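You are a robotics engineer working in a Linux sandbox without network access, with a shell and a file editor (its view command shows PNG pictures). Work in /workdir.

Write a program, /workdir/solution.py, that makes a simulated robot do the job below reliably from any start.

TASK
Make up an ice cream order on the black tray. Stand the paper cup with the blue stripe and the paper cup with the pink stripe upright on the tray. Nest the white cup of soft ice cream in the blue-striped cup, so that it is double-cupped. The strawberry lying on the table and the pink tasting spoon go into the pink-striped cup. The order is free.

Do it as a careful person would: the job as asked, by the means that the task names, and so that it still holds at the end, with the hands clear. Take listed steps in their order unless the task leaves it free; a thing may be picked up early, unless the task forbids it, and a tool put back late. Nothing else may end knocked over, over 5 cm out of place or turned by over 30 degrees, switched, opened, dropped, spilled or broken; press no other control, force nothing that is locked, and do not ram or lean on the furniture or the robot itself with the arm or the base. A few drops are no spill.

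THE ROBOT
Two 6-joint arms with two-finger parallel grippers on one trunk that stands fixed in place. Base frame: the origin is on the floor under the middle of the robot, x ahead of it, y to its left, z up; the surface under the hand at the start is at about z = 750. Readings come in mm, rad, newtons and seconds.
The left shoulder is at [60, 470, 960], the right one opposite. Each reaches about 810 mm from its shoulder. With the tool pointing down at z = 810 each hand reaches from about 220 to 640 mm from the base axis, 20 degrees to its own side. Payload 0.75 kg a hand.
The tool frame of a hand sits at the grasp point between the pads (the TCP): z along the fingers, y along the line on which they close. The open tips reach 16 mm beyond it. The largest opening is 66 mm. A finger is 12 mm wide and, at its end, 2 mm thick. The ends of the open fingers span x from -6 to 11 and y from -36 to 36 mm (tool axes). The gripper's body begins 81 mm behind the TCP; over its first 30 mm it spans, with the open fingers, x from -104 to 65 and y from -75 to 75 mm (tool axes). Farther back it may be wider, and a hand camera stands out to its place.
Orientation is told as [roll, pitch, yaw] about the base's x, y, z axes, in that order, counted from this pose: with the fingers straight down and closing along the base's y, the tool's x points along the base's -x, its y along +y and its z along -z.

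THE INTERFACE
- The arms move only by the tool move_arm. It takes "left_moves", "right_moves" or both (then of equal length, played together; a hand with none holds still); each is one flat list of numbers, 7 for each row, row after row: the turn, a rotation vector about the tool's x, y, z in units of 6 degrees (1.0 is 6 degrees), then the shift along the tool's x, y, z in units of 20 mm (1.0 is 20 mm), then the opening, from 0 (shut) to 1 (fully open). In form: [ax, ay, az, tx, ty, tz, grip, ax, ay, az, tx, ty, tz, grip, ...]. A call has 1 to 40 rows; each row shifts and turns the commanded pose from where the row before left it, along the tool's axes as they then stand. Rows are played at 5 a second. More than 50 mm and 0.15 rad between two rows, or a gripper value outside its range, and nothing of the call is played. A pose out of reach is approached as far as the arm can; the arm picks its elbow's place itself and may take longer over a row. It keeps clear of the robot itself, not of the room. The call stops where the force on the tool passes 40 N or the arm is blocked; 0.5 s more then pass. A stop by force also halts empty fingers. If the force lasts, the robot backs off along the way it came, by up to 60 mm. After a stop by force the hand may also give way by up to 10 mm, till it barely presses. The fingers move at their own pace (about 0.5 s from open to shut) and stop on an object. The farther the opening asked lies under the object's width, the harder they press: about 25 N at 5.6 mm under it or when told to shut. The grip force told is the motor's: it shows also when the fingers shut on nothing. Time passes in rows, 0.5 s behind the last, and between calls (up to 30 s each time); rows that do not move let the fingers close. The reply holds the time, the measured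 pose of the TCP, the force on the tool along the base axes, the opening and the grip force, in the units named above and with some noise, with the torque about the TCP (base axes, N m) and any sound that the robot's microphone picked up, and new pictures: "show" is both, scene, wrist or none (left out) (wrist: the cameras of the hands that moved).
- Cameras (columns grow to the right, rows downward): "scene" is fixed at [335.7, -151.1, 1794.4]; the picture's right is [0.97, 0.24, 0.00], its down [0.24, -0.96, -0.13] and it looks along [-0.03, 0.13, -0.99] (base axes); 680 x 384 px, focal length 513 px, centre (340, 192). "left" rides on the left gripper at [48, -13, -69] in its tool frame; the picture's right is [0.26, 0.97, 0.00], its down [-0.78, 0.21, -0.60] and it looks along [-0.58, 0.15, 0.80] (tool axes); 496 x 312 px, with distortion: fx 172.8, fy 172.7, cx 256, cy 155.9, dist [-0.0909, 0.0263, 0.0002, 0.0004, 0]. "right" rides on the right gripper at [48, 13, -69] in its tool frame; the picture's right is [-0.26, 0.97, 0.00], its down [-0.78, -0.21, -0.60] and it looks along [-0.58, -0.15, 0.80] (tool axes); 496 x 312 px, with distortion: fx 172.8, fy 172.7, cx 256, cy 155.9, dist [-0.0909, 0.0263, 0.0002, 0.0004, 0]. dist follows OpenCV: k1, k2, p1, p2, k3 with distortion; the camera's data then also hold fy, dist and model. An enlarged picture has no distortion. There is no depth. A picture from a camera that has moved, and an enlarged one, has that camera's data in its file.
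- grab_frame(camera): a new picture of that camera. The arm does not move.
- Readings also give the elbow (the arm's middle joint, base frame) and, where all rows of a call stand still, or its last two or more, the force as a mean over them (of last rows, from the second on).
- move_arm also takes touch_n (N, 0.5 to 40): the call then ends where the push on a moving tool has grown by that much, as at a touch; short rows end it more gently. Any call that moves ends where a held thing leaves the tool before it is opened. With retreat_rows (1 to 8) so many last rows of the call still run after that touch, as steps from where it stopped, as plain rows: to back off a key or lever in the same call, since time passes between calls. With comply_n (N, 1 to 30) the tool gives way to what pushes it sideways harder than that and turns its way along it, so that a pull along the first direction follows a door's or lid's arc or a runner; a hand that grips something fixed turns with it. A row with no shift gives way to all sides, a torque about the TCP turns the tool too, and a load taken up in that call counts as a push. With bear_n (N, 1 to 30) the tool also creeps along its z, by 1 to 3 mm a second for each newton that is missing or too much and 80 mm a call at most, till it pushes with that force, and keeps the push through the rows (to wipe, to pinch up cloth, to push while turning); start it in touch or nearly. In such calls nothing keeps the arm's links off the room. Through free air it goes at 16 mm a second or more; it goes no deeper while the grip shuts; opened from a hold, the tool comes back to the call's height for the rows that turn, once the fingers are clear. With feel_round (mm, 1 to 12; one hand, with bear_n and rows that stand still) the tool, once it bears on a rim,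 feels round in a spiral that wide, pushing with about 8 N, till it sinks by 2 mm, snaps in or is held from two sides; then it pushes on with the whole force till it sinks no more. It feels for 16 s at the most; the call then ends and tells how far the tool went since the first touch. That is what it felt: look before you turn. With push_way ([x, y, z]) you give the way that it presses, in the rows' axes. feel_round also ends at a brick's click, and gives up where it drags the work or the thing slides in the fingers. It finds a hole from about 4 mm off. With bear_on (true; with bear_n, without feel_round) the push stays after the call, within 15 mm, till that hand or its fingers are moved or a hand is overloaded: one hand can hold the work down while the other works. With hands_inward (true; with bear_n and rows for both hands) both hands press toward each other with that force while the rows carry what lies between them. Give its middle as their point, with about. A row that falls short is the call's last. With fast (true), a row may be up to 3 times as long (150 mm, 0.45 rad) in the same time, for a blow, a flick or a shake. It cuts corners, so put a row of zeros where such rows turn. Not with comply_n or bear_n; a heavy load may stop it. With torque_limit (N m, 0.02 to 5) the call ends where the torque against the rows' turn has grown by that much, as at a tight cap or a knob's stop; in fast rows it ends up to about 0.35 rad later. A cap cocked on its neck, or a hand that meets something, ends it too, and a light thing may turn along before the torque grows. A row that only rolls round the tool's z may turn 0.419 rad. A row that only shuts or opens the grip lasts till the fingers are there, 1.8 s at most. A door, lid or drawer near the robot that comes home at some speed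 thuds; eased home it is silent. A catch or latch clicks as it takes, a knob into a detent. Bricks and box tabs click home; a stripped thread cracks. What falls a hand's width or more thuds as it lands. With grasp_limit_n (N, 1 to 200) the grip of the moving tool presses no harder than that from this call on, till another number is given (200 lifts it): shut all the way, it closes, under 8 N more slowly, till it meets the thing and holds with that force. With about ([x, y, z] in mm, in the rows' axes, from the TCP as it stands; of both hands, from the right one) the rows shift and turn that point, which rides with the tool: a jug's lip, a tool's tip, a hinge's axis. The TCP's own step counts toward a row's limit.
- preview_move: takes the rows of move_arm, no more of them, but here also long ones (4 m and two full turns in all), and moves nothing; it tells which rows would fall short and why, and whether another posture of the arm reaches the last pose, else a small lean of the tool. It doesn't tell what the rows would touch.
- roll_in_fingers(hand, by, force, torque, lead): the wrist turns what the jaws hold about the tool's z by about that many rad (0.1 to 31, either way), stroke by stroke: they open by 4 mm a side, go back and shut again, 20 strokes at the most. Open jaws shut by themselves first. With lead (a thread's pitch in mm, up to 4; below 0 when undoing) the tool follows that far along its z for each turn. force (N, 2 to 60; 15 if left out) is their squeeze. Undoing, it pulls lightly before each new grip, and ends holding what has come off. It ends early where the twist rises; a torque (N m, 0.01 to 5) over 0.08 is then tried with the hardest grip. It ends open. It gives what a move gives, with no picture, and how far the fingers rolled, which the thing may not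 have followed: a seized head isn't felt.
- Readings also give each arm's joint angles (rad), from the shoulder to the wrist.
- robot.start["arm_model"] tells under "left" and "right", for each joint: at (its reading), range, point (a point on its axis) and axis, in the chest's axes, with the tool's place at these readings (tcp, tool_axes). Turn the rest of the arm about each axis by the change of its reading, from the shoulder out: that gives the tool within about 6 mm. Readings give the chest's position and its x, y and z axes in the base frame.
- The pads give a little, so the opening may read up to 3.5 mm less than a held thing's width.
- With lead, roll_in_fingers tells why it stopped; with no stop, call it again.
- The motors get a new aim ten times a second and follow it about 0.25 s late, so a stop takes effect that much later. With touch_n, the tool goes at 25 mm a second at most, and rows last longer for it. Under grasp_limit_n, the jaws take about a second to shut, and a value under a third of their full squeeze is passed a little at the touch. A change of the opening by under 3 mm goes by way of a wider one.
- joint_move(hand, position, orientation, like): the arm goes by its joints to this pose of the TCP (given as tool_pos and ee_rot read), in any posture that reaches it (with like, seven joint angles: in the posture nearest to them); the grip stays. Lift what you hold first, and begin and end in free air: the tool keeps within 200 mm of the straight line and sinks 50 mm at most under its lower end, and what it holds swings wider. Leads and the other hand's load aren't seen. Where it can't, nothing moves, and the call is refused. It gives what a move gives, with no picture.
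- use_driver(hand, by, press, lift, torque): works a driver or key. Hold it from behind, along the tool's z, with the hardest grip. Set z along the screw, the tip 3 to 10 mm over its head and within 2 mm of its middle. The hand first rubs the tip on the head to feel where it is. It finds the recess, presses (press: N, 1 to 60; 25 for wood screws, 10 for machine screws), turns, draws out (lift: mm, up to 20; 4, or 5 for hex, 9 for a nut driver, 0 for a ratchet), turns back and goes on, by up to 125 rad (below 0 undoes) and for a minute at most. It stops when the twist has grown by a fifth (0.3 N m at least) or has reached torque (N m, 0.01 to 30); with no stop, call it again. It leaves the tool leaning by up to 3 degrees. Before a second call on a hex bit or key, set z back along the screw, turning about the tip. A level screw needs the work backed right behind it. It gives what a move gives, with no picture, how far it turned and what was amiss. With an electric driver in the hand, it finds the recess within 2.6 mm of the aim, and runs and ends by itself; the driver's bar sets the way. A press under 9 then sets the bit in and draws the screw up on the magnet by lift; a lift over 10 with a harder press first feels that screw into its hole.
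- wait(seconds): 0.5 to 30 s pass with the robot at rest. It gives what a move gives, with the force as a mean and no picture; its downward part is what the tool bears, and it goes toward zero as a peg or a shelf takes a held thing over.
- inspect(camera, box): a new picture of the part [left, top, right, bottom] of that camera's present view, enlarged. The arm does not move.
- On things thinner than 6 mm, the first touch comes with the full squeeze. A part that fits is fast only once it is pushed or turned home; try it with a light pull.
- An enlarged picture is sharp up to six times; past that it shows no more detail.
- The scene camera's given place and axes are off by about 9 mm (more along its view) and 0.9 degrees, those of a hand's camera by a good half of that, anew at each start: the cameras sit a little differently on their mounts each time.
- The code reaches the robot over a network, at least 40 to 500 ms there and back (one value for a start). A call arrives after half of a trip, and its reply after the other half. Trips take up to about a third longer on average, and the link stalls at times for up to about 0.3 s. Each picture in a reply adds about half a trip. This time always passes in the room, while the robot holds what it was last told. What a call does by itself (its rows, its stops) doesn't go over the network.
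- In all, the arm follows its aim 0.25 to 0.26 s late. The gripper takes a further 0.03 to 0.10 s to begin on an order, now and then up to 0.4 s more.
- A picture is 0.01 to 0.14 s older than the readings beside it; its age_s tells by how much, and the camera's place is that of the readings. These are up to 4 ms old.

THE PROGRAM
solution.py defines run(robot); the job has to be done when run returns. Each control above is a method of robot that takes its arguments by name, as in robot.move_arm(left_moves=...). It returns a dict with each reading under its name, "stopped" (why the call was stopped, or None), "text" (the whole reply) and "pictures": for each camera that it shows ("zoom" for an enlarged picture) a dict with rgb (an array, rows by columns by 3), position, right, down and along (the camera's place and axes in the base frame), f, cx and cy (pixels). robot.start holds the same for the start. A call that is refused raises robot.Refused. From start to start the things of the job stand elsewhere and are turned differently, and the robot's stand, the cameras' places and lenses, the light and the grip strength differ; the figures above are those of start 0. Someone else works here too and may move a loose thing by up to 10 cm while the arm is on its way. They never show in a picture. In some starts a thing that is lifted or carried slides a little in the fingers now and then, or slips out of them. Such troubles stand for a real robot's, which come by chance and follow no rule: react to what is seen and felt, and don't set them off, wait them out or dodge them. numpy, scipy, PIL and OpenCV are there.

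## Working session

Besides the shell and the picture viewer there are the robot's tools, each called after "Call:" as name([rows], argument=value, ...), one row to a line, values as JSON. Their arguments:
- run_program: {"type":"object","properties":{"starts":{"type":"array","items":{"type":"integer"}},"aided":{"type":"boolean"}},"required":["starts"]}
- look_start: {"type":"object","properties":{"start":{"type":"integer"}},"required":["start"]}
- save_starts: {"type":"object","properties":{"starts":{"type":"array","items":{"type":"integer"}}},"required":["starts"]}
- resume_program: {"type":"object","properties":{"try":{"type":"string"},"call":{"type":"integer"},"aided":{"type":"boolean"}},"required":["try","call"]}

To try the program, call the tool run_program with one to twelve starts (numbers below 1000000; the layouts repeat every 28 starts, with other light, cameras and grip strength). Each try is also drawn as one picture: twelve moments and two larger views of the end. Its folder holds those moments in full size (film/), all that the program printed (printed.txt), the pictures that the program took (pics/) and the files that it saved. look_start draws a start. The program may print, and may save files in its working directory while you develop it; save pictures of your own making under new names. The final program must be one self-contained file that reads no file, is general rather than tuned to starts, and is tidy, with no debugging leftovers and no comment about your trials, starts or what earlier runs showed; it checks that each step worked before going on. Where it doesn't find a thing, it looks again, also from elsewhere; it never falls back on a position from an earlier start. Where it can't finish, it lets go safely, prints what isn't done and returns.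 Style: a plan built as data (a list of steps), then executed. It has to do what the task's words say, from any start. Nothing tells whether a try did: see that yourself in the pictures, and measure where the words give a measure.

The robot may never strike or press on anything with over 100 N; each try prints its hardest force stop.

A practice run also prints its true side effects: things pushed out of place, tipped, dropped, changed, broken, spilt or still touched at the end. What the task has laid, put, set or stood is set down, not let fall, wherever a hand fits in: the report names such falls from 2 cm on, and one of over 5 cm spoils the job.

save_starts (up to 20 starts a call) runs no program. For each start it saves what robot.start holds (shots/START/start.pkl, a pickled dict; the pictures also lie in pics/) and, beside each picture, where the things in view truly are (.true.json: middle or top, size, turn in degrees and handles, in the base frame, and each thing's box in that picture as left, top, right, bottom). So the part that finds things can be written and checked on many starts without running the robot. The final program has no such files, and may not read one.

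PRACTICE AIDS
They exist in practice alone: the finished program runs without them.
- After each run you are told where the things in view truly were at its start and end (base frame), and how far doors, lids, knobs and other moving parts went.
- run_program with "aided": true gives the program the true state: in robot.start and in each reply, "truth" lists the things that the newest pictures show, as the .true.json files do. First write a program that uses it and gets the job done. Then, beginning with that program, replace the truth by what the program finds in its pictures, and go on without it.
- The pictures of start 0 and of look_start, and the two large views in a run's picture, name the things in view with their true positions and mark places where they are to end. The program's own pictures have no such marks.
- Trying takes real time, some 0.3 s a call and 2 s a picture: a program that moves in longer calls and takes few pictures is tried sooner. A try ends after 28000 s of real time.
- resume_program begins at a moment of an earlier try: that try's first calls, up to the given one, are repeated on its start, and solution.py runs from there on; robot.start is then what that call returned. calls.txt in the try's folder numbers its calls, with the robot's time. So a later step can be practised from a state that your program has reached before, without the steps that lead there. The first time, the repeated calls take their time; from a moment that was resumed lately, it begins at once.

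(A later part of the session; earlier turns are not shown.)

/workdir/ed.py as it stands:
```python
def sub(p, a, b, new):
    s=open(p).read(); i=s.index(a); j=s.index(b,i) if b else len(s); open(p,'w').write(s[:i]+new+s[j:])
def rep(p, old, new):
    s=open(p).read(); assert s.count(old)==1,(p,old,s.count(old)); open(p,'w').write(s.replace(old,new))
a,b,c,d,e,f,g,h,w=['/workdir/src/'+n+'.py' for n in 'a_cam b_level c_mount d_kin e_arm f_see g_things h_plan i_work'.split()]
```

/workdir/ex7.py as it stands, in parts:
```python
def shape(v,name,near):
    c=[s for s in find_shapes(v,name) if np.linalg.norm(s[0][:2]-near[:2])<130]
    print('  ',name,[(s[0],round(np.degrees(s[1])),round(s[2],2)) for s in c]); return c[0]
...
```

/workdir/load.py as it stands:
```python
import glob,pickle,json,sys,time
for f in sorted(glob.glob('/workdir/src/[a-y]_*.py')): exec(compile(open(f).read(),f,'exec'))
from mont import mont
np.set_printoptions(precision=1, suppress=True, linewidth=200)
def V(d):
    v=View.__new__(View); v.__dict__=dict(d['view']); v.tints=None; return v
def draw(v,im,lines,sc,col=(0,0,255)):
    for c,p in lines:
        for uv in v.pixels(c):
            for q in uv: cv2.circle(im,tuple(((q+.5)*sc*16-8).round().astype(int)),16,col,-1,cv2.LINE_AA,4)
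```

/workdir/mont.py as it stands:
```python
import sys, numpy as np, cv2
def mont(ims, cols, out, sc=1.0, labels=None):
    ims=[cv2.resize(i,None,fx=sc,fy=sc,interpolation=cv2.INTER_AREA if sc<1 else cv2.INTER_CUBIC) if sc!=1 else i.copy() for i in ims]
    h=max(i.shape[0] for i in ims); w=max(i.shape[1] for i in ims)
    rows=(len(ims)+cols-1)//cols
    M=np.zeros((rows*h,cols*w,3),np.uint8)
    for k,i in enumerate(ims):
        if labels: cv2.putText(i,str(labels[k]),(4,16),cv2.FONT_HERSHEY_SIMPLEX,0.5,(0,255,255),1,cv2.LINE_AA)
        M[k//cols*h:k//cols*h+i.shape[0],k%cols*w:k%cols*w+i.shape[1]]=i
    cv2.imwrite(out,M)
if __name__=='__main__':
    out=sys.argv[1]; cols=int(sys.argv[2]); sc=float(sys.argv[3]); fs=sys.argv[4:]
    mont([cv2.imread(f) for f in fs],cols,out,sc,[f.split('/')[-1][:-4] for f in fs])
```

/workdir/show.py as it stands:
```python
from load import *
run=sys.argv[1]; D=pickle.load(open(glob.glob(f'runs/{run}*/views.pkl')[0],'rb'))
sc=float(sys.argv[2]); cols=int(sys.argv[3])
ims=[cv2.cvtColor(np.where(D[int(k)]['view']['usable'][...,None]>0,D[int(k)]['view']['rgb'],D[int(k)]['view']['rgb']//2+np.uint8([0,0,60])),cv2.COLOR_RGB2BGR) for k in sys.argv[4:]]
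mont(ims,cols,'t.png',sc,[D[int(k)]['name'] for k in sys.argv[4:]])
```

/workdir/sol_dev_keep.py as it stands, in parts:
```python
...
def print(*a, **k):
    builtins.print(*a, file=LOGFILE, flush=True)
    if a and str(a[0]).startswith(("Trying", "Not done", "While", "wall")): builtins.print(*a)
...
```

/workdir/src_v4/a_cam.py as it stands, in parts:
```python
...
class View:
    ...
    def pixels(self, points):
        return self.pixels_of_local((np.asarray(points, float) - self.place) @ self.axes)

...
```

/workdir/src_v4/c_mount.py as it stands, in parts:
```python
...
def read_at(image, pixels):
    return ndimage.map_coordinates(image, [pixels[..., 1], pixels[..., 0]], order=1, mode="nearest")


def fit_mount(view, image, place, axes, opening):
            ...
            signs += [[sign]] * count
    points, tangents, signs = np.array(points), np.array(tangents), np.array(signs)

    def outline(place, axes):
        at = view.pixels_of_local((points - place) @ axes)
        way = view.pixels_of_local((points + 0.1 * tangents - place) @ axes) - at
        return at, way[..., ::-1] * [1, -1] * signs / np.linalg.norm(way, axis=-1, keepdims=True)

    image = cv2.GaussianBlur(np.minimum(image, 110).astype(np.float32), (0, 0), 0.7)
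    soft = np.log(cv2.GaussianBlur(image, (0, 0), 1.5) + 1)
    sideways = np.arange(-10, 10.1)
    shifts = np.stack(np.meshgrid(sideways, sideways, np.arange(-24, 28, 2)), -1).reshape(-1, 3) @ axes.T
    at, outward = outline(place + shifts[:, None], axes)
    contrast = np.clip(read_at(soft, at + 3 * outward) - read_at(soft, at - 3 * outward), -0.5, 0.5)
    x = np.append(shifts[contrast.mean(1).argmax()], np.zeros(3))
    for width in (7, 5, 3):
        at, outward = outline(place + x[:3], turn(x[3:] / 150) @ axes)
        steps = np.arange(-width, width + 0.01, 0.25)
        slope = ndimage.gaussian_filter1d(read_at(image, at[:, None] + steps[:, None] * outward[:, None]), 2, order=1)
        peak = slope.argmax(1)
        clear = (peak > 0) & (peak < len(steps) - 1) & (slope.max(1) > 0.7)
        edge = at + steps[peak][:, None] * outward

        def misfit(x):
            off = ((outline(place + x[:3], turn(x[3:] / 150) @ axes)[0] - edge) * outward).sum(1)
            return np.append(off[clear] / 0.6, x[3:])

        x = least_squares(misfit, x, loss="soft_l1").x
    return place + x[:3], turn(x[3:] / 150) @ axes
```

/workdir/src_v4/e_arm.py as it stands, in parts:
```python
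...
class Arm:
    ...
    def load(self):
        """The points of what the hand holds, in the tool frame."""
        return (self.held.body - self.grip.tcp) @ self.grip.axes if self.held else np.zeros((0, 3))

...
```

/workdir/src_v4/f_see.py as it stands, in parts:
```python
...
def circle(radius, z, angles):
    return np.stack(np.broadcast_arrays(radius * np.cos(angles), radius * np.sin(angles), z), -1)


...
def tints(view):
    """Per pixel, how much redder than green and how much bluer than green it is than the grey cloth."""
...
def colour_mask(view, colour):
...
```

```bash
cd /workdir && python3 - <<'P'
from ed import *
rep(c, '''    image = cv2.GaussianBlur(np.minimum(image, 110).astype(np.float32), (0, 0), 0.7)
    soft = np.log(cv2.GaussianBlur(image, (0, 0), 1.5) + 1)
''', '''    image = np.clip(image / np.percentile(image, 80), 0.3, 0.65).astype(np.float32)
    image, soft = (cv2.GaussianBlur(image, (0, 0), blur) for blur in (0.7, 1.6))
''')
rep(c, '''    contrast = np.clip(read_at(soft, at + 3 * outward) - read_at(soft, at - 3 * outward), -0.5, 0.5)
''', '''    contrast = read_at(soft, at + 3 * outward) - read_at(soft, at - 3 * outward)
''')
rep(c, '(slope.max(1) > 0.7)', '(slope.max(1) > 0.006)')
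P
time python3 mtest.py
```

```text
37.365078 234 right [45.8 60.3] [ 94.  156.6] [ 46.9  13.3 -68.9] [ 0.1 -0.   0.7] vs old [ 0.  -0.  -0.2] vs first 0.2
51.262753 189 right [37.9 43. ] [105.4 138.8] [ 47.6  13.7 -68.6] [-0.1 -0.   0.7] vs old [-0. -0.  0.] vs first 0.1
52.674515 152 right [49.9 56.3] [107.1 166.3] [ 54.   15.3 -78.6] [ 0.2  0.  -0.3] vs old [ 0.1 -0.2 -0.2] vs first 0.3
60.37674 239 right [41.7 45.9] [124.9 151.1] [ 44.9  14.4 -64.8] [-0.1 -0.2  0.1] vs old [-0.1 -0.  -0. ] vs first 0.1
62.177933 200 right [51.4 59.2] [136.2 154.1] [ 55.7  11.4 -78.8] [ 0.1 -0.3  0.1] vs old [ 0.2 -0.2 -0.1] vs first 0.1
62.899784 152 left [46.7 49.9] [139.4 168.4] [ 46.4 -14.9 -62.6] [ 0.  -0.1  0. ] vs old [ 0.1  0.1 -0.1] vs first 0.1
66.31848 143 right [49.9 60.6] [120.2 163.8] [ 53.8  14.5 -70.2] [ 0.2 -0.1  0.4] vs old [ 0.1  0.1 -0.4] vs first 0.2
68.173645 147 right [32.5 49.3] [ 98.5 131.7] [ 49.9  18.6 -75.6] [-0.2 -0.2 -0. ] vs old [-0.  -0.3  0.1] vs first 0.0
68.80487 199 right [51.3 64.6] [136.3 175.7] [ 43.2   8.  -60. ] [ 0.2 -0.3  1.3] vs old [ 0.2 -0.  -0.4] vs first 0.1
71.02115 198 right [50.9 54.8] [122.8 141.1] [ 50.7  11.9 -69. ] [-0.3 -0.2  0.4] vs old [-0.  -0.2  0.1] vs first 0.1
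changed
94.6769 208 right [63.3 79.1] [173.8 198.7] [ 56.   14.6 -74.4] [-0.2  0.  -0.1] vs old [ 0.4  0.1 -1. ] vs first 0.2
111.34631 225 right [66.7 79. ] [174.9 213.8] [ 45.8  18.  -70.9] [-0.3 -0.5 -0. ] vs old [ 1.5  4.3 -6. ] vs first 0.1
[56.1 67.1 79.1] [ 94.  116.6 143. ] [4.1 3.5 5.4] [0.3 0.2 0.5]
real	1m19.244s
user	1m14.041s
sys	0m5.288s
```

```bash
cd /workdir && sed -n 176,225p src/f_see.py; grep -n "^  \[" runs/035_start241/log.txt | head -24 | cut -c1-90; python3 show.py 035_start241 1.3 3 0 2 3 4 5 6
```

```text
    return next((colour for colour in ("pink", "blue") if (is_stripe(tint, colour) & seen).mean() > 0.4), None)


def area_in_cup(view, foot, colour):
    """Square millimetres of a colour that show in a cup's mouth."""
    mouth = foot + circle(29.0, CUP_HEIGHT, AROUND)
    count = (colour_mask(view, colour) & view.covered_by(mouth)).sum()
    return count * (np.linalg.norm(mouth.mean(0) - view.place) / view.matrix[0, 0]) ** 2


def find_shapes(view, mask, model, height, floor_at, tolerance, stalk=None):
    """Fits the outline of a model that lies on the floor to each patch of the mask: (middle, yaw, misfit)
    triples, the best first. A misfit under 1 is a whole, clear sighting. `stalk` are green points of the model."""
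    mask = cv2.morphologyEx(mask.astype(np.uint8), cv2.MORPH_CLOSE, np.ones((3, 3), np.uint8))
    green = cv2.dilate(colour_mask(view, "green").astype(np.float32), np.ones((3, 3), np.uint8))
    found = []
    for contour in cv2.findContours(mask, cv2.RETR_EXTERNAL, cv2.CHAIN_APPROX_SIMPLE)[0]:
        pixels = cv2.convexHull(contour)[:, 0]
        middle = view.on_plane(pixels.mean(0), TABLE + height)[0]
        middle = view.on_plane(pixels.mean(0), floor_at(middle) + height)[0]
        distance = np.linalg.norm(middle - view.place)
        grain = distance / view.matrix[0, 0]
        inside = (WORKSPACE[0] < middle[:2]).all() and (middle[:2] < WORKSPACE[1]).all()
        if not (inside and 150 < cv2.contourArea(contour) * grain ** 2 < 6000 and view.grain(middle) < 4.5):
            continue
        sight = (middle - view.place) / distance
        ways = circle(1, 0, AROUND)[:, :2] @ np.linalg.svd(sight[None])[2][1:]

        def extent(rays):
            return (distance * (rays @ ways.T) / (rays @ sight)[:, None]).max(0)

        def placed(points, x):
            return points @ about_z(x[2]).T + [x[0], x[1], middle[2]]

        def misfit(x):
            return np.append(extent(placed(model, x) - view.place) + x[3] * grain - seen, x[3])

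        def doubt(fit):
            return fit.fun.std() - (0 if stalk is None else share_of(view, green, placed(stalk, fit.x)[None])[0])

        seen = extent(view.local_rays(pixels) @ view.axes.T)
        fit = min((least_squares(misfit, [*middle[:2], yaw, 0], max_nfev=20) for yaw in AROUND[::4]), key=doubt)
        found.append((np.append(fit.x[:2], middle[2]), fit.x[2], fit.fun.std() / np.hypot(tolerance, 0.4 * grain)))
    return sorted(found, key=lambda shape: shape[2])


TRAY_SIZE, TRAY_RIM, TRAY_FLOOR = np.array([125.0, 80.0]), TABLE + 15, TABLE + 4
TRAY_ANGLES = np.linspace(0, 2 * np.pi, 65)
TRAY_OUTLINE = circle(1 / np.linalg.norm([np.cos(TRAY_ANGLES), np.sin(TRAY_ANGLES)], 14, axis=0), 0, TRAY_ANGLES) * [*TRAY_SIZE, 0]

2:  [0 c3] scene, offset -2.2195661602634438
8:  [2 c6] left look at tcp [274.  304.9 962. ] corr [4.7 8.3 1.4]
11:  [4 c9] left look at tcp [325.5 266.1 946.8] corr [-0.1 -1.  -0.1]
13:  [5 c10] left look at tcp [326.1 265.3 947. ] corr [ 0.6 -0.8  0.2]
15:  [6 c13] right look at tcp [ 273.1 -304.2  961.4] corr [ 2.5 -4.4 -0.2]
17:  [7 c15] right look at tcp [ 239.  -289.3  938.4] corr [ 0.1 -0.5 -0. ]
20:  [9 c19] left look at tcp [468.2 259.6 969. ] corr [-0.9 -0.  -1.3]
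23:  [11 c22] left look at tcp [415.7 281.3 969.3] corr [ 0.3  0.2 -0.2]
25:  [12 c23] left look at tcp [415.1 281.6 969.3] corr [-0.5  0.3  0. ]
27:  [13 c26] right look at tcp [ 467.9 -255.3  969.2] corr [-0.1  2.7 -1.6]
30:  [15 c30] left look at tcp [301.2 128.8 973. ] corr [-1.  -0.9 -0.6]
33:  [17 c33] left look at tcp [350.3 210.1 948.6] corr [ 0.4 -0.  -0.1]
35:  [18 c34] left look at tcp [350.5 210.  948.9] corr [ 0.2 -0.1  0.3]
37:  [19 c37] right look at tcp [ 293.9 -127.   967.1] corr [-2.   2.3 -1.3]
40:  [21 c41] left look at tcp [329.4 400.6 966.7] corr [ 0.  -0.9 -0.5]
43:  [23 c44] left look at tcp [ 361.3  393.3 1010.6] corr [0.3 0.3 0.3]
45:  [24 c45] left look at tcp [ 361.4  393.4 1010.7] corr [0.1 0.  0.1]
47:  [25 c48] right look at tcp [ 331.2 -399.5  969.3] corr [-0.2 -0.3 -0.5]
53:  [27 c53] right look at tcp [ 313.3 -134.9  865.2] corr [ 0.3 -0.3 -1. ]
55:  [28 c55] right look at tcp [ 267.5 -134.   861.2] corr [ 0.  -0.2 -0. ]
58:  [29 c62] holds blue cup: True s0.74 d[ 0.5 -2.2  2.2] r[0. 0.] refit [0. 0. 0.] turn 
59:  [30 c63] scene, offset -2.2195661602634438
63:  [31 c67] holds blue cup: True s0.80 d[ 0.6 -2.4  2.6] r[0. 0.] refit [-0.6  2.4 -2.6]
64:  [32 c69] holds blue cup: True s0.91 d[-0.  -0.4  0.5] r[0. 0.] refit [0. 0. 0.] turn 
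```

View /workdir/t.png

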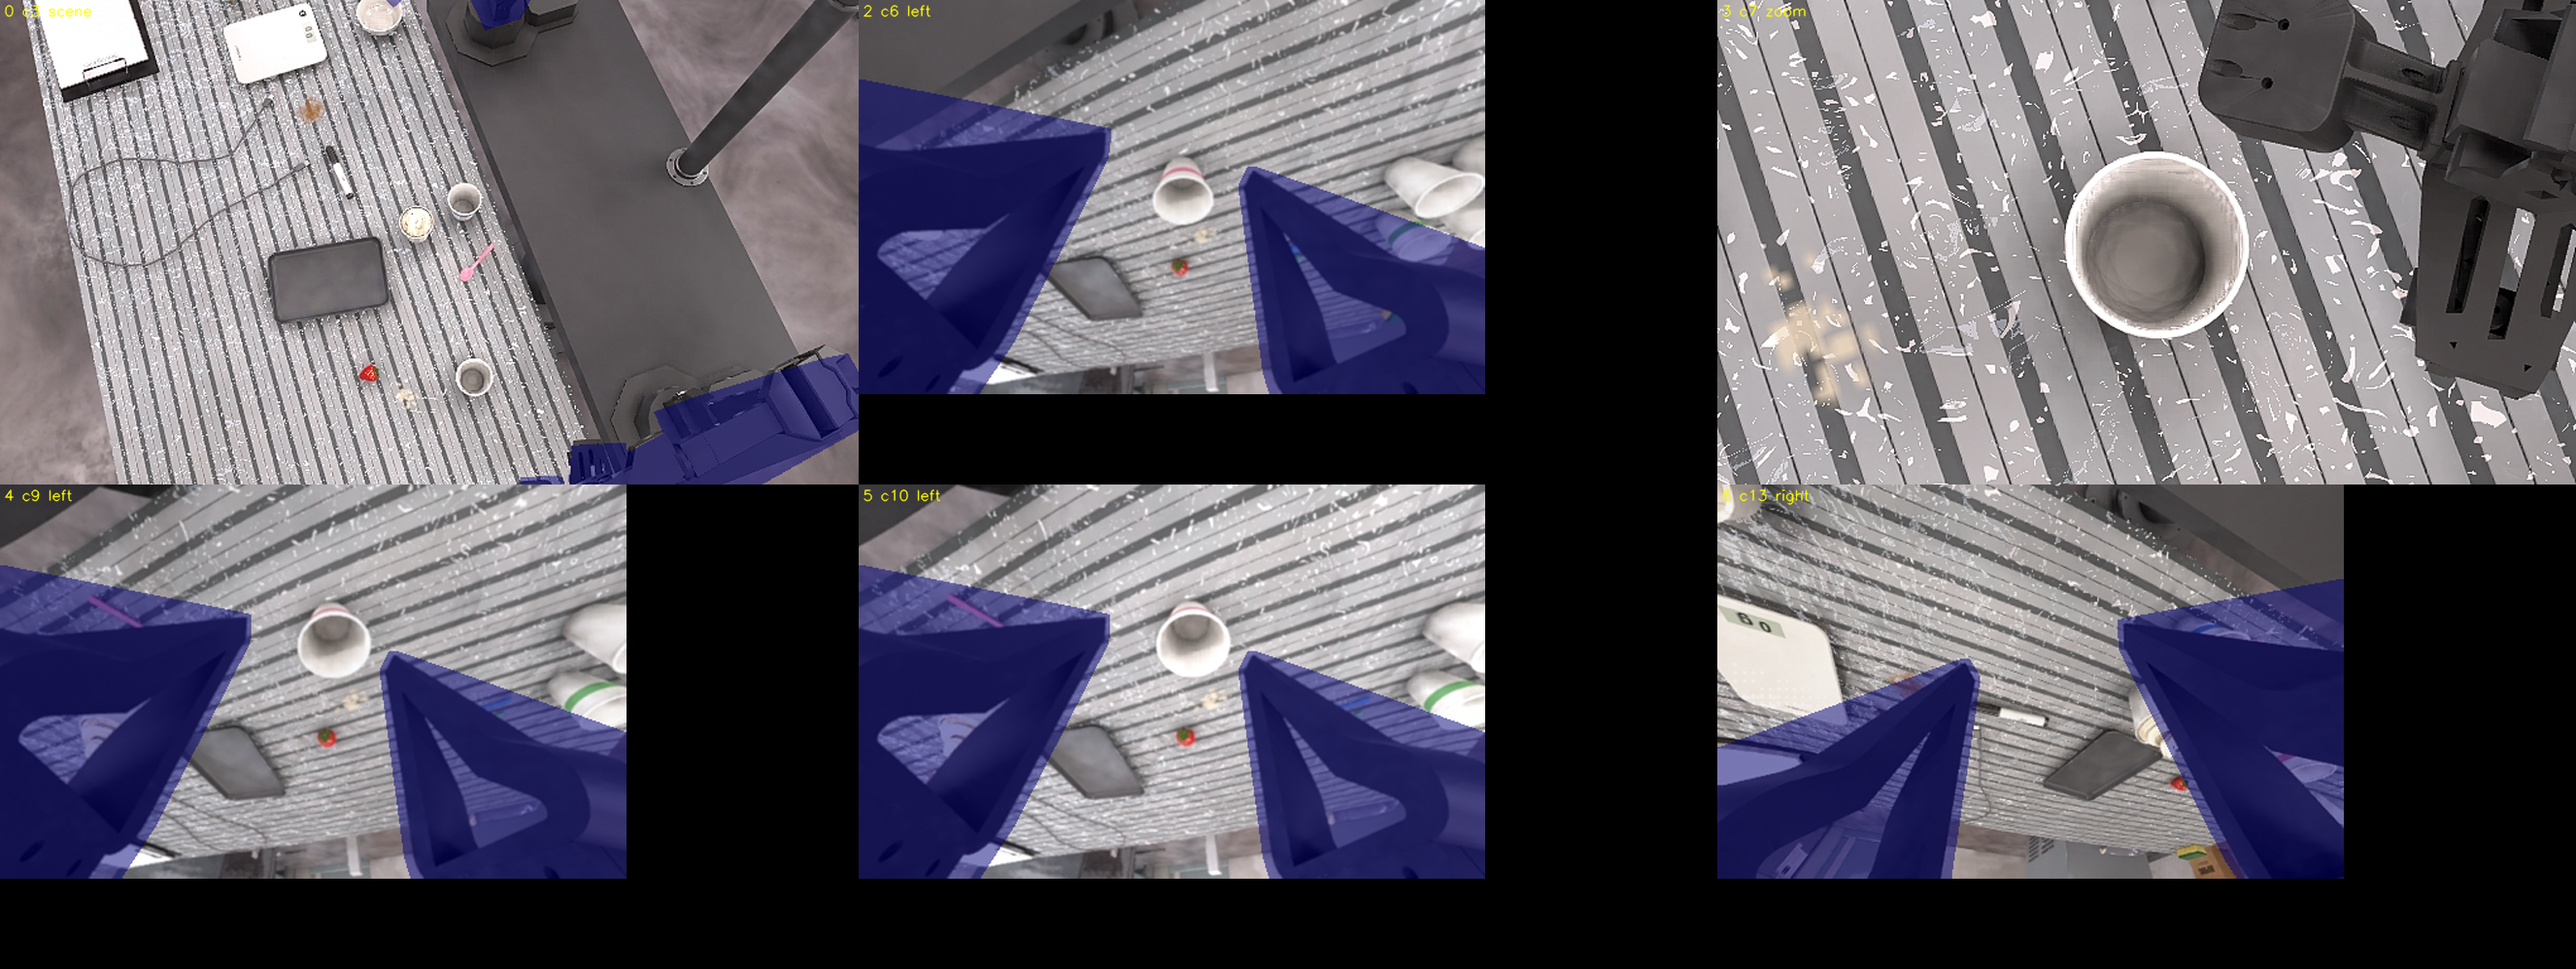

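```bash
cd /workdir && cat > sp.py <<'P'
from load import *
D=pickle.load(open('runs/035_start241/views.pkl','rb')); ims=[]
for k in (0,15,19):
    v=V(D[k]); m=colour_mask(v,'pink'); c=v.pixels(np.array([279,30,753.])).astype(int); t=tints(v)
    sl=np.s_[max(c[1]-40,0):max(c[1]-40,0)+80,max(c[0]-40,0):max(c[0]-40,0)+80]
    im=v.rgb[sl][...,::-1]; mm=np.dstack([m[sl]*255]*3).astype(np.uint8)
    if im.shape[:2]==(80,80): ims.append(cv2.resize(np.vstack([im,mm]),None,fx=5,fy=5,interpolation=cv2.INTER_NEAREST))
    if k==0:
        p=np.array([279,30,753.])+circle(np.arange(-50,55,6),0,np.radians(29)); uv=v.pixels(p)
        for u in uv.round().astype(int):
            w=t[u[1]-3:u[1]+4,u[0]-3:u[0]+4].reshape(-1,2); j=w[:,0].argmax(); print((w[j]*100).round(), v.rgb[u[1]-3:u[1]+4,u[0]-3:u[0]+4].reshape(-1,3)[j],end=' | ')
cv2.imwrite('t.png',np.hstack(ims))
P
python3 sp.py
```

```text
[28.  8.] [255 182 203] | [30.  9.] [251 174 195] | [31.  9.] [249 171 192] | [32.  9.] [248 169 189] | [32.  9.] [248 169 189] | [32.  9.] [248 169 189] | [32.  9.] [248 169 189] | [31.  8.] [244 167 186] | [31.  8.] [244 167 186] | [27.  8.] [238 174 192] | [28. 12.] [249 178 205] | [35. 14.] [250 166 196] | [36. 14.] [252 166 196] | [36. 14.] [252 166 196] | [36. 14.] [252 166 196] | [36. 14.] [252 166 196] | [36. 13.] [251 164 193] | [36. 13.] [251 164 193] | 
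```

View /workdir/t.png

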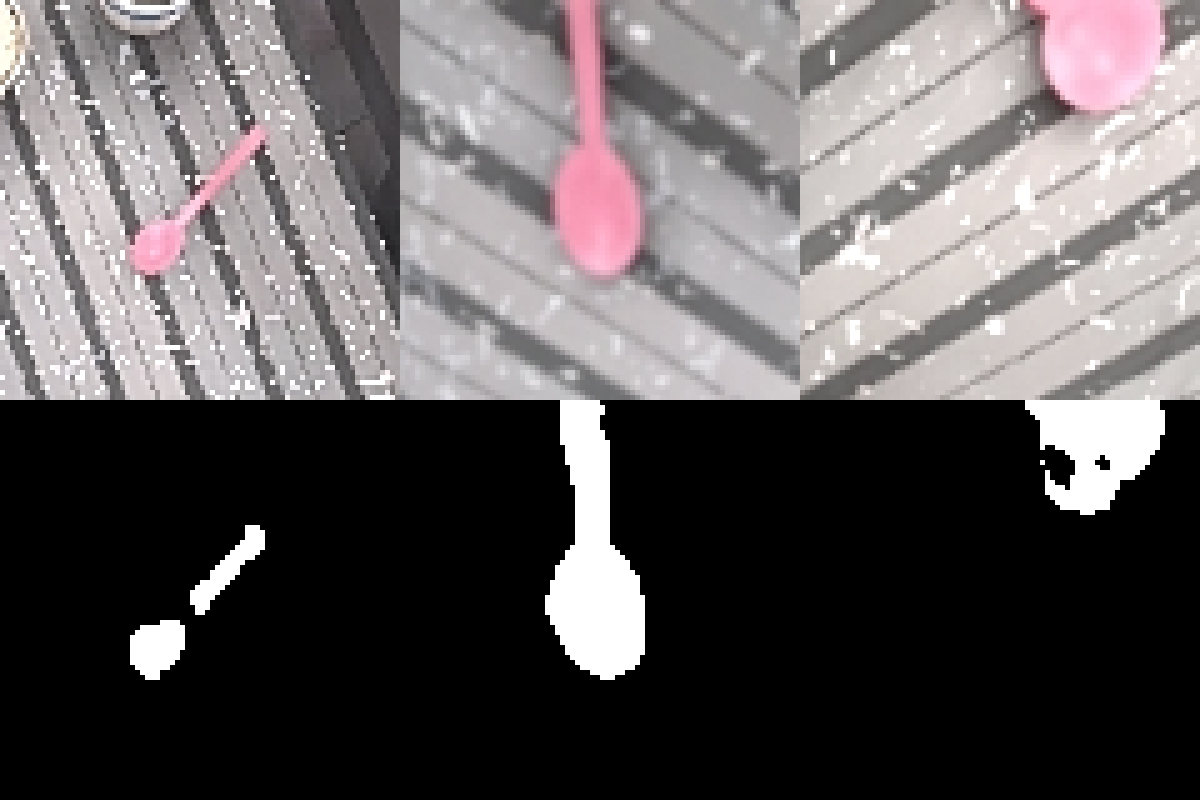

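```bash
cd /workdir; ls; wc -l src/*; cat mk.sh
```

```text
a.txt
b.txt
cal.pkl
cal2.py
cal3.py
cal4.py
cal5.py
cal_data.py
cream.pkl
data.py
dev.py
dg.sh
ed.py
ex1.py
ex2.py
ex3.py
ex4.py
ex5.py
ex6.py
ex7.py
ex8.py
exg.py
exlib.py
exp1.py
fing.py
fing2.py
fric.py
hf.py
hf2.py
lg.py
lg2.py
lib0.py
load.py
logged.py
lv.py
mk.sh
mo.py
mock.py
mock2.py
mock3.py
mont.py
mset.pkl
mset.py
mtest.py
pics
plot.py
pr.sh
reg.py
relprobe.py
runs
shots
show.py
show2.py
sm.sh
sol_dev_keep.py
solution.py
sp.py
src
src_v1
src_v2
src_v3
src_v4
st.py
st2.py
start0
state.py
t.png
t.py
t2.py
t_pink.png
tray_t.py
variant.txt
w
wt.py
wt0.pkl
wt1.pkl
   79 src/a_cam.py
   77 src/b_level.py
   46 src/c_mount.py
   87 src/d_kin.py
  241 src/e_arm.py
  252 src/f_see.py
  403 src/g_things.py
  265 src/h_plan.py
  255 src/i_work.py
 1705 total
#!/bin/bash
# mk.sh [dev]: builds solution.py from src
cd /workdir
python3 - "$@" <<'P'
import glob,sys
s='\n\n\n'.join(open(f).read().strip('\n') for f in sorted(glob.glob('src/[a-y]_*.py')))+'\n'
for x in sys.argv[1:]: s+=open(x+'.py').read()
open('solution.py','w').write(s); compile(s,'solution.py','exec'); print(len(s.split('\n')),'lines')
P
```

```bash
cd /workdir; cat src/a_cam* src/b_level* src/c_mount*
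```

```text
import copy
import re
from collections import Counter, namedtuple

import cv2
import numpy as np
from scipy import ndimage
from scipy.optimize import least_squares
from scipy.spatial.transform import Rotation

TABLE = 750.0


def turn(rotvec):
    return Rotation.from_rotvec(np.reshape(rotvec, (-1, 3))).as_matrix().reshape(np.shape(rotvec) + (3,))


class View:
    """A picture with its camera. The columns of `axes` are right, down and along."""

    def __init__(self, picture):
        self.rgb = np.ascontiguousarray(picture["rgb"], np.uint8)
        self.place = np.array(picture["position"], float)
        u, _, vt = np.linalg.svd(np.column_stack([picture[k] for k in ("right", "down", "along")]))
        self.axes = u @ vt
        self.matrix = np.array([[picture["f"], 0, picture["cx"] - 0.5],
                                [0, picture.get("fy", picture["f"]), picture["cy"] - 0.5], [0, 0, 1.0]])
        self.dist = np.array(picture.get("dist", np.zeros(5)), float)
        self.usable, self.tints = np.ones(self.rgb.shape[:2], np.uint8), None

    def pixels_of_local(self, local):
        depth = np.maximum(local[..., 2], 1e-3)
        x, y = np.clip(local[..., 0] / depth, -3, 3), np.clip(local[..., 1] / depth, -3, 3)
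        k1, k2, p1, p2, k3 = self.dist
        r = x * x + y * y
        s = 1 + r * (k1 + r * (k2 + r * k3))
        x, y = x * s + 2 * p1 * x * y + p2 * (r + 2 * x * x), y * s + p1 * (r + 2 * y * y) + 2 * p2 * x * y
        return np.stack([x * self.matrix[0, 0] + self.matrix[0, 2], y * self.matrix[1, 1] + self.matrix[1, 2]], -1)

    def pixels(self, points):
        return self.pixels_of_local((np.asarray(points, float) - self.place) @ self.axes)

    def local_rays(self, pixels):
        flat = cv2.undistortPointsIter(np.asarray(pixels, float).reshape(-1, 1, 2), self.matrix, self.dist, None, None,
                                       (cv2.TERM_CRITERIA_COUNT, 30, 0)).reshape(-1, 2)
        return np.column_stack([flat, np.ones(len(flat))])

    def on_plane(self, pixels, z):
        rays = self.local_rays(pixels) @ self.axes.T
        return self.place + rays * ((z - self.place[2]) / np.minimum(rays[:, 2], -1e-3))[:, None]

    def sample(self, image, points):
        """The image's values at a 2-D array of points, and which of them it really shows."""
        uv = self.pixels(points).astype(np.float32)
        seen = cv2.remap(self.usable, uv[..., 0], uv[..., 1], cv2.INTER_NEAREST) > 0
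        return cv2.remap(image, uv[..., 0], uv[..., 1], cv2.INTER_LINEAR, borderMode=cv2.BORDER_REPLICATE), seen

    def silhouette(self, local):
        """A mask of the pixels that a convex body covers, given its corners in the camera's own axes."""
        mask = np.zeros_like(self.usable)
        local = local[local[:, 2] > 5]
        if len(local):
            cv2.fillConvexPoly(mask, cv2.convexHull(np.round(self.pixels_of_local(local)).astype(np.int32)), 1)
        return mask > 0

    def covered_by(self, points):
        return self.silhouette((points - self.place) @ self.axes)

    def grain(self, points):
        """Millimetres of a level surface that one pixel spans at these points, the longer way."""
        offset = points - self.place
        distance = np.linalg.norm(offset, axis=-1)
        along = np.maximum(offset @ self.axes[:, 2], 1e-3)
        return along / self.matrix[0, 0] * distance / np.maximum(-offset[..., 2], 1e-3)


def level_grid(low, high, z, step=1.0):
    x, y = np.meshgrid(np.arange(low[0], high[0], step), np.arange(low[1], high[1], step))
    return np.stack([x, y, np.full_like(x, z)], -1)
STRIPE_PITCH = 40.4


def stripe_slip(x):
    """A distance across the cloth's stripes, less the whole stripes in it."""
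    return (x + STRIPE_PITCH / 2) % STRIPE_PITCH - STRIPE_PITCH / 2


def brightness(view):
    return np.log(view.rgb.astype(np.float32).mean(2) + 15)


def stripe_marks(view, middle, reach):
    """Pixels on the middle lines of the cloth's dark stripes, which run roughly along y."""
    grid = level_grid(middle - reach, middle + reach, TABLE)
    image, seen = view.sample(brightness(view), grid)
    seen = cv2.erode((seen & (view.grain(grid) < 5)).astype(np.uint8), np.ones((9, 27), np.uint8)) > 0
    image = cv2.blur(cv2.morphologyEx(image, cv2.MORPH_OPEN, np.ones((9, 1), np.uint8)), (1, 7))
    wide_only = cv2.morphologyEx(image, cv2.MORPH_CLOSE, np.ones((1, 5), np.uint8))
    flank = cv2.blur(image, (5, 1))
    left, right = np.roll(flank, 10, 1), np.roll(flank, -10, 1)
    depth = np.minimum(left, right) - wide_only
    ridge = cv2.GaussianBlur(image, (0, 0), 6, sigmaY=0.1) - cv2.GaussianBlur(image, (0, 0), 3, sigmaY=0.1)
    before, after = np.roll(ridge, 1, 1), np.roll(ridge, -1, 1)
    found = seen & (ridge > before) & (ridge >= after) & (depth > 0.12) & (np.abs(left - right) < depth)
    found &= ridge > 0.7 * cv2.dilate(ridge * seen, np.ones((1, 51), np.uint8))
    rows, cols = np.nonzero(found)
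    spacing = np.clip(3 * view.grain(grid[rows, cols]), 3, 12).astype(int)
    rows, cols = rows[rows % spacing == 0], cols[rows % spacing == 0]
    a, b, c = before[rows, cols], ridge[rows, cols], after[rows, cols]
    points = grid[rows, cols]
    points[:, 0] += 0.5 * (a - c) / (a - 2 * b + c)
    return view.pixels(points)


def level_by_stripes(view, middle, reach, turn_doubt, height_doubt):
    """Corrects the view's axes and height so that the cloth's stripes come out parallel and evenly spaced.
    Returns the stripes' x offset, or None (and changes nothing) where too few stripes are seen."""
    marks = stripe_marks(view, middle, reach)
    if len(marks) < 60:
        return None
    rays, next_u, next_v = (view.local_rays(marks + d) @ view.axes.T for d in ((0, 0), (1, 0), (0, 1)))
    height = view.place[2] - TABLE

    def across(rays, rotations, rises):
        turned = rays @ np.swapaxes(rotations, -1, -2)
        return view.place[0] + turned[..., 0] * (height + rises) / np.maximum(-turned[..., 2], 0.02)

    here = across(rays, np.eye(3), 0)
    per_pixel = np.hypot(across(next_u, np.eye(3), 0) - here, across(next_v, np.eye(3), 0) - here)
    near = np.argsort(per_pixel)[:int(0.6 * len(marks))]
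    near = near[::max(1, len(near) // 250)]
    steps = np.linspace(-2, 2, 9)
    guesses = np.stack(np.meshgrid(steps, steps, steps, steps[::2]), -1).reshape(-1, 4)
    doubt = np.array([turn_doubt] * 3 + [height_doubt])
    scaled = guesses * doubt
    waves = np.exp(2j * np.pi / STRIPE_PITCH * across(rays[near], turn(scaled[:, :3]), scaled[:, 3:])).mean(1)

    def misfit(x, chosen):
        off = stripe_slip(across(rays[chosen], turn(x[:3] * turn_doubt), x[3] * height_doubt) - x[4])
        return np.concatenate([off / (0.5 * per_pixel[chosen] + 0.2), 2 * x[:4]])

    best = None
    for k in [len(guesses) // 2, *np.argsort(0.004 * (guesses ** 2).sum(1) - np.abs(waves))[:3]]:
        x = np.append(guesses[k], np.angle(waves[k]) * STRIPE_PITCH / (2 * np.pi))
        for chosen, width in ((near, 2), (slice(None), 2), (slice(None), 1)):
            fit = least_squares(misfit, x, args=(chosen,), loss="cauchy", f_scale=width, max_nfev=25,
                                bounds=([-3.5] * 4 + [-np.inf], [3.5] * 4 + [np.inf]))
            x = fit.x
        if best is None or fit.cost < best.cost:
            best = fit
    good = np.abs(best.fun[:-4]) < 2
    if good.sum() < 50 or good.mean() < 0.7 or np.abs(best.x[:4]).max() > 3.4:
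        return None
    view.axes = turn(best.x[:3] * turn_doubt) @ view.axes
    view.place = view.place + [0, 0, best.x[3] * height_doubt]
    return stripe_slip(best.x[4])
# One finger's outline as the hand camera sees it (tool axes; y counts outward from the jaw's opening).
FINGER_OUTLINE = np.array([[-18.5, 4.5, -31.5], [-2.2, 0.2, 16.4], [7.5, 0.6, 16.4], [12.8, 12.1, -9.5]])


def read_at(image, pixels):
    return ndimage.map_coordinates(image, [pixels[..., 1], pixels[..., 0]], order=1, mode="nearest")


def fit_mount(view, image, place, axes, opening):
    """The hand camera's true place and axes in the tool frame, from the outline of the open fingers in
    `image`. `place` and `axes` are the nominal ones."""
    points, tangents, signs = [], [], []
    for sign in (-1, 1):
        corners = (FINGER_OUTLINE + [0, opening / 2, 0]) * [1, sign, 1]
        for a, b, count, skip in zip(corners, corners[1:], (16, 4, 12), (0.06, 0.25, 0.06)):
            points += list(a + np.linspace(skip, 1 - skip, count)[:, None] * (b - a))
            tangents += [(b - a) / np.linalg.norm(b - a)] * count
            signs += [[sign]] * count
    points, tangents, signs = np.array(points), np.array(tangents), np.array(signs)

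    def outline(place, axes):
        at = view.pixels_of_local((points - place) @ axes)
        way = view.pixels_of_local((points + 0.1 * tangents - place) @ axes) - at
        return at, way[..., ::-1] * [1, -1] * signs / np.linalg.norm(way, axis=-1, keepdims=True)

    image = np.clip(image / np.percentile(image, 80), 0.3, 0.65).astype(np.float32)
    image, soft = (cv2.GaussianBlur(image, (0, 0), blur) for blur in (0.7, 1.6))
    sideways = np.arange(-10, 10.1)
    shifts = np.stack(np.meshgrid(sideways, sideways, np.arange(-24, 28, 2)), -1).reshape(-1, 3) @ axes.T
    at, outward = outline(place + shifts[:, None], axes)
    contrast = read_at(soft, at + 3 * outward) - read_at(soft, at - 3 * outward)
    x = np.append(shifts[contrast.mean(1).argmax()], np.zeros(3))
    for width in (7, 5, 3):
        at, outward = outline(place + x[:3], turn(x[3:] / 150) @ axes)
        steps = np.arange(-width, width + 0.01, 0.25)
        slope = ndimage.gaussian_filter1d(read_at(image, at[:, None] + steps[:, None] * outward[:, None]), 2, order=1)
        peak = slope.argmax(1)
        clear = (peak > 0) & (peak < len(steps) - 1) & (slope.max(1) > 0.006)
        edge = at + steps[peak][:, None] * outward

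        def misfit(x):
            off = ((outline(place + x[:3], turn(x[3:] / 150) @ axes)[0] - edge) * outward).sum(1)
            return np.append(off[clear] / 0.6, x[3:])

        x = least_squares(misfit, x, loss="soft_l1").x
    return place + x[:3], turn(x[3:] / 150) @ axes
```

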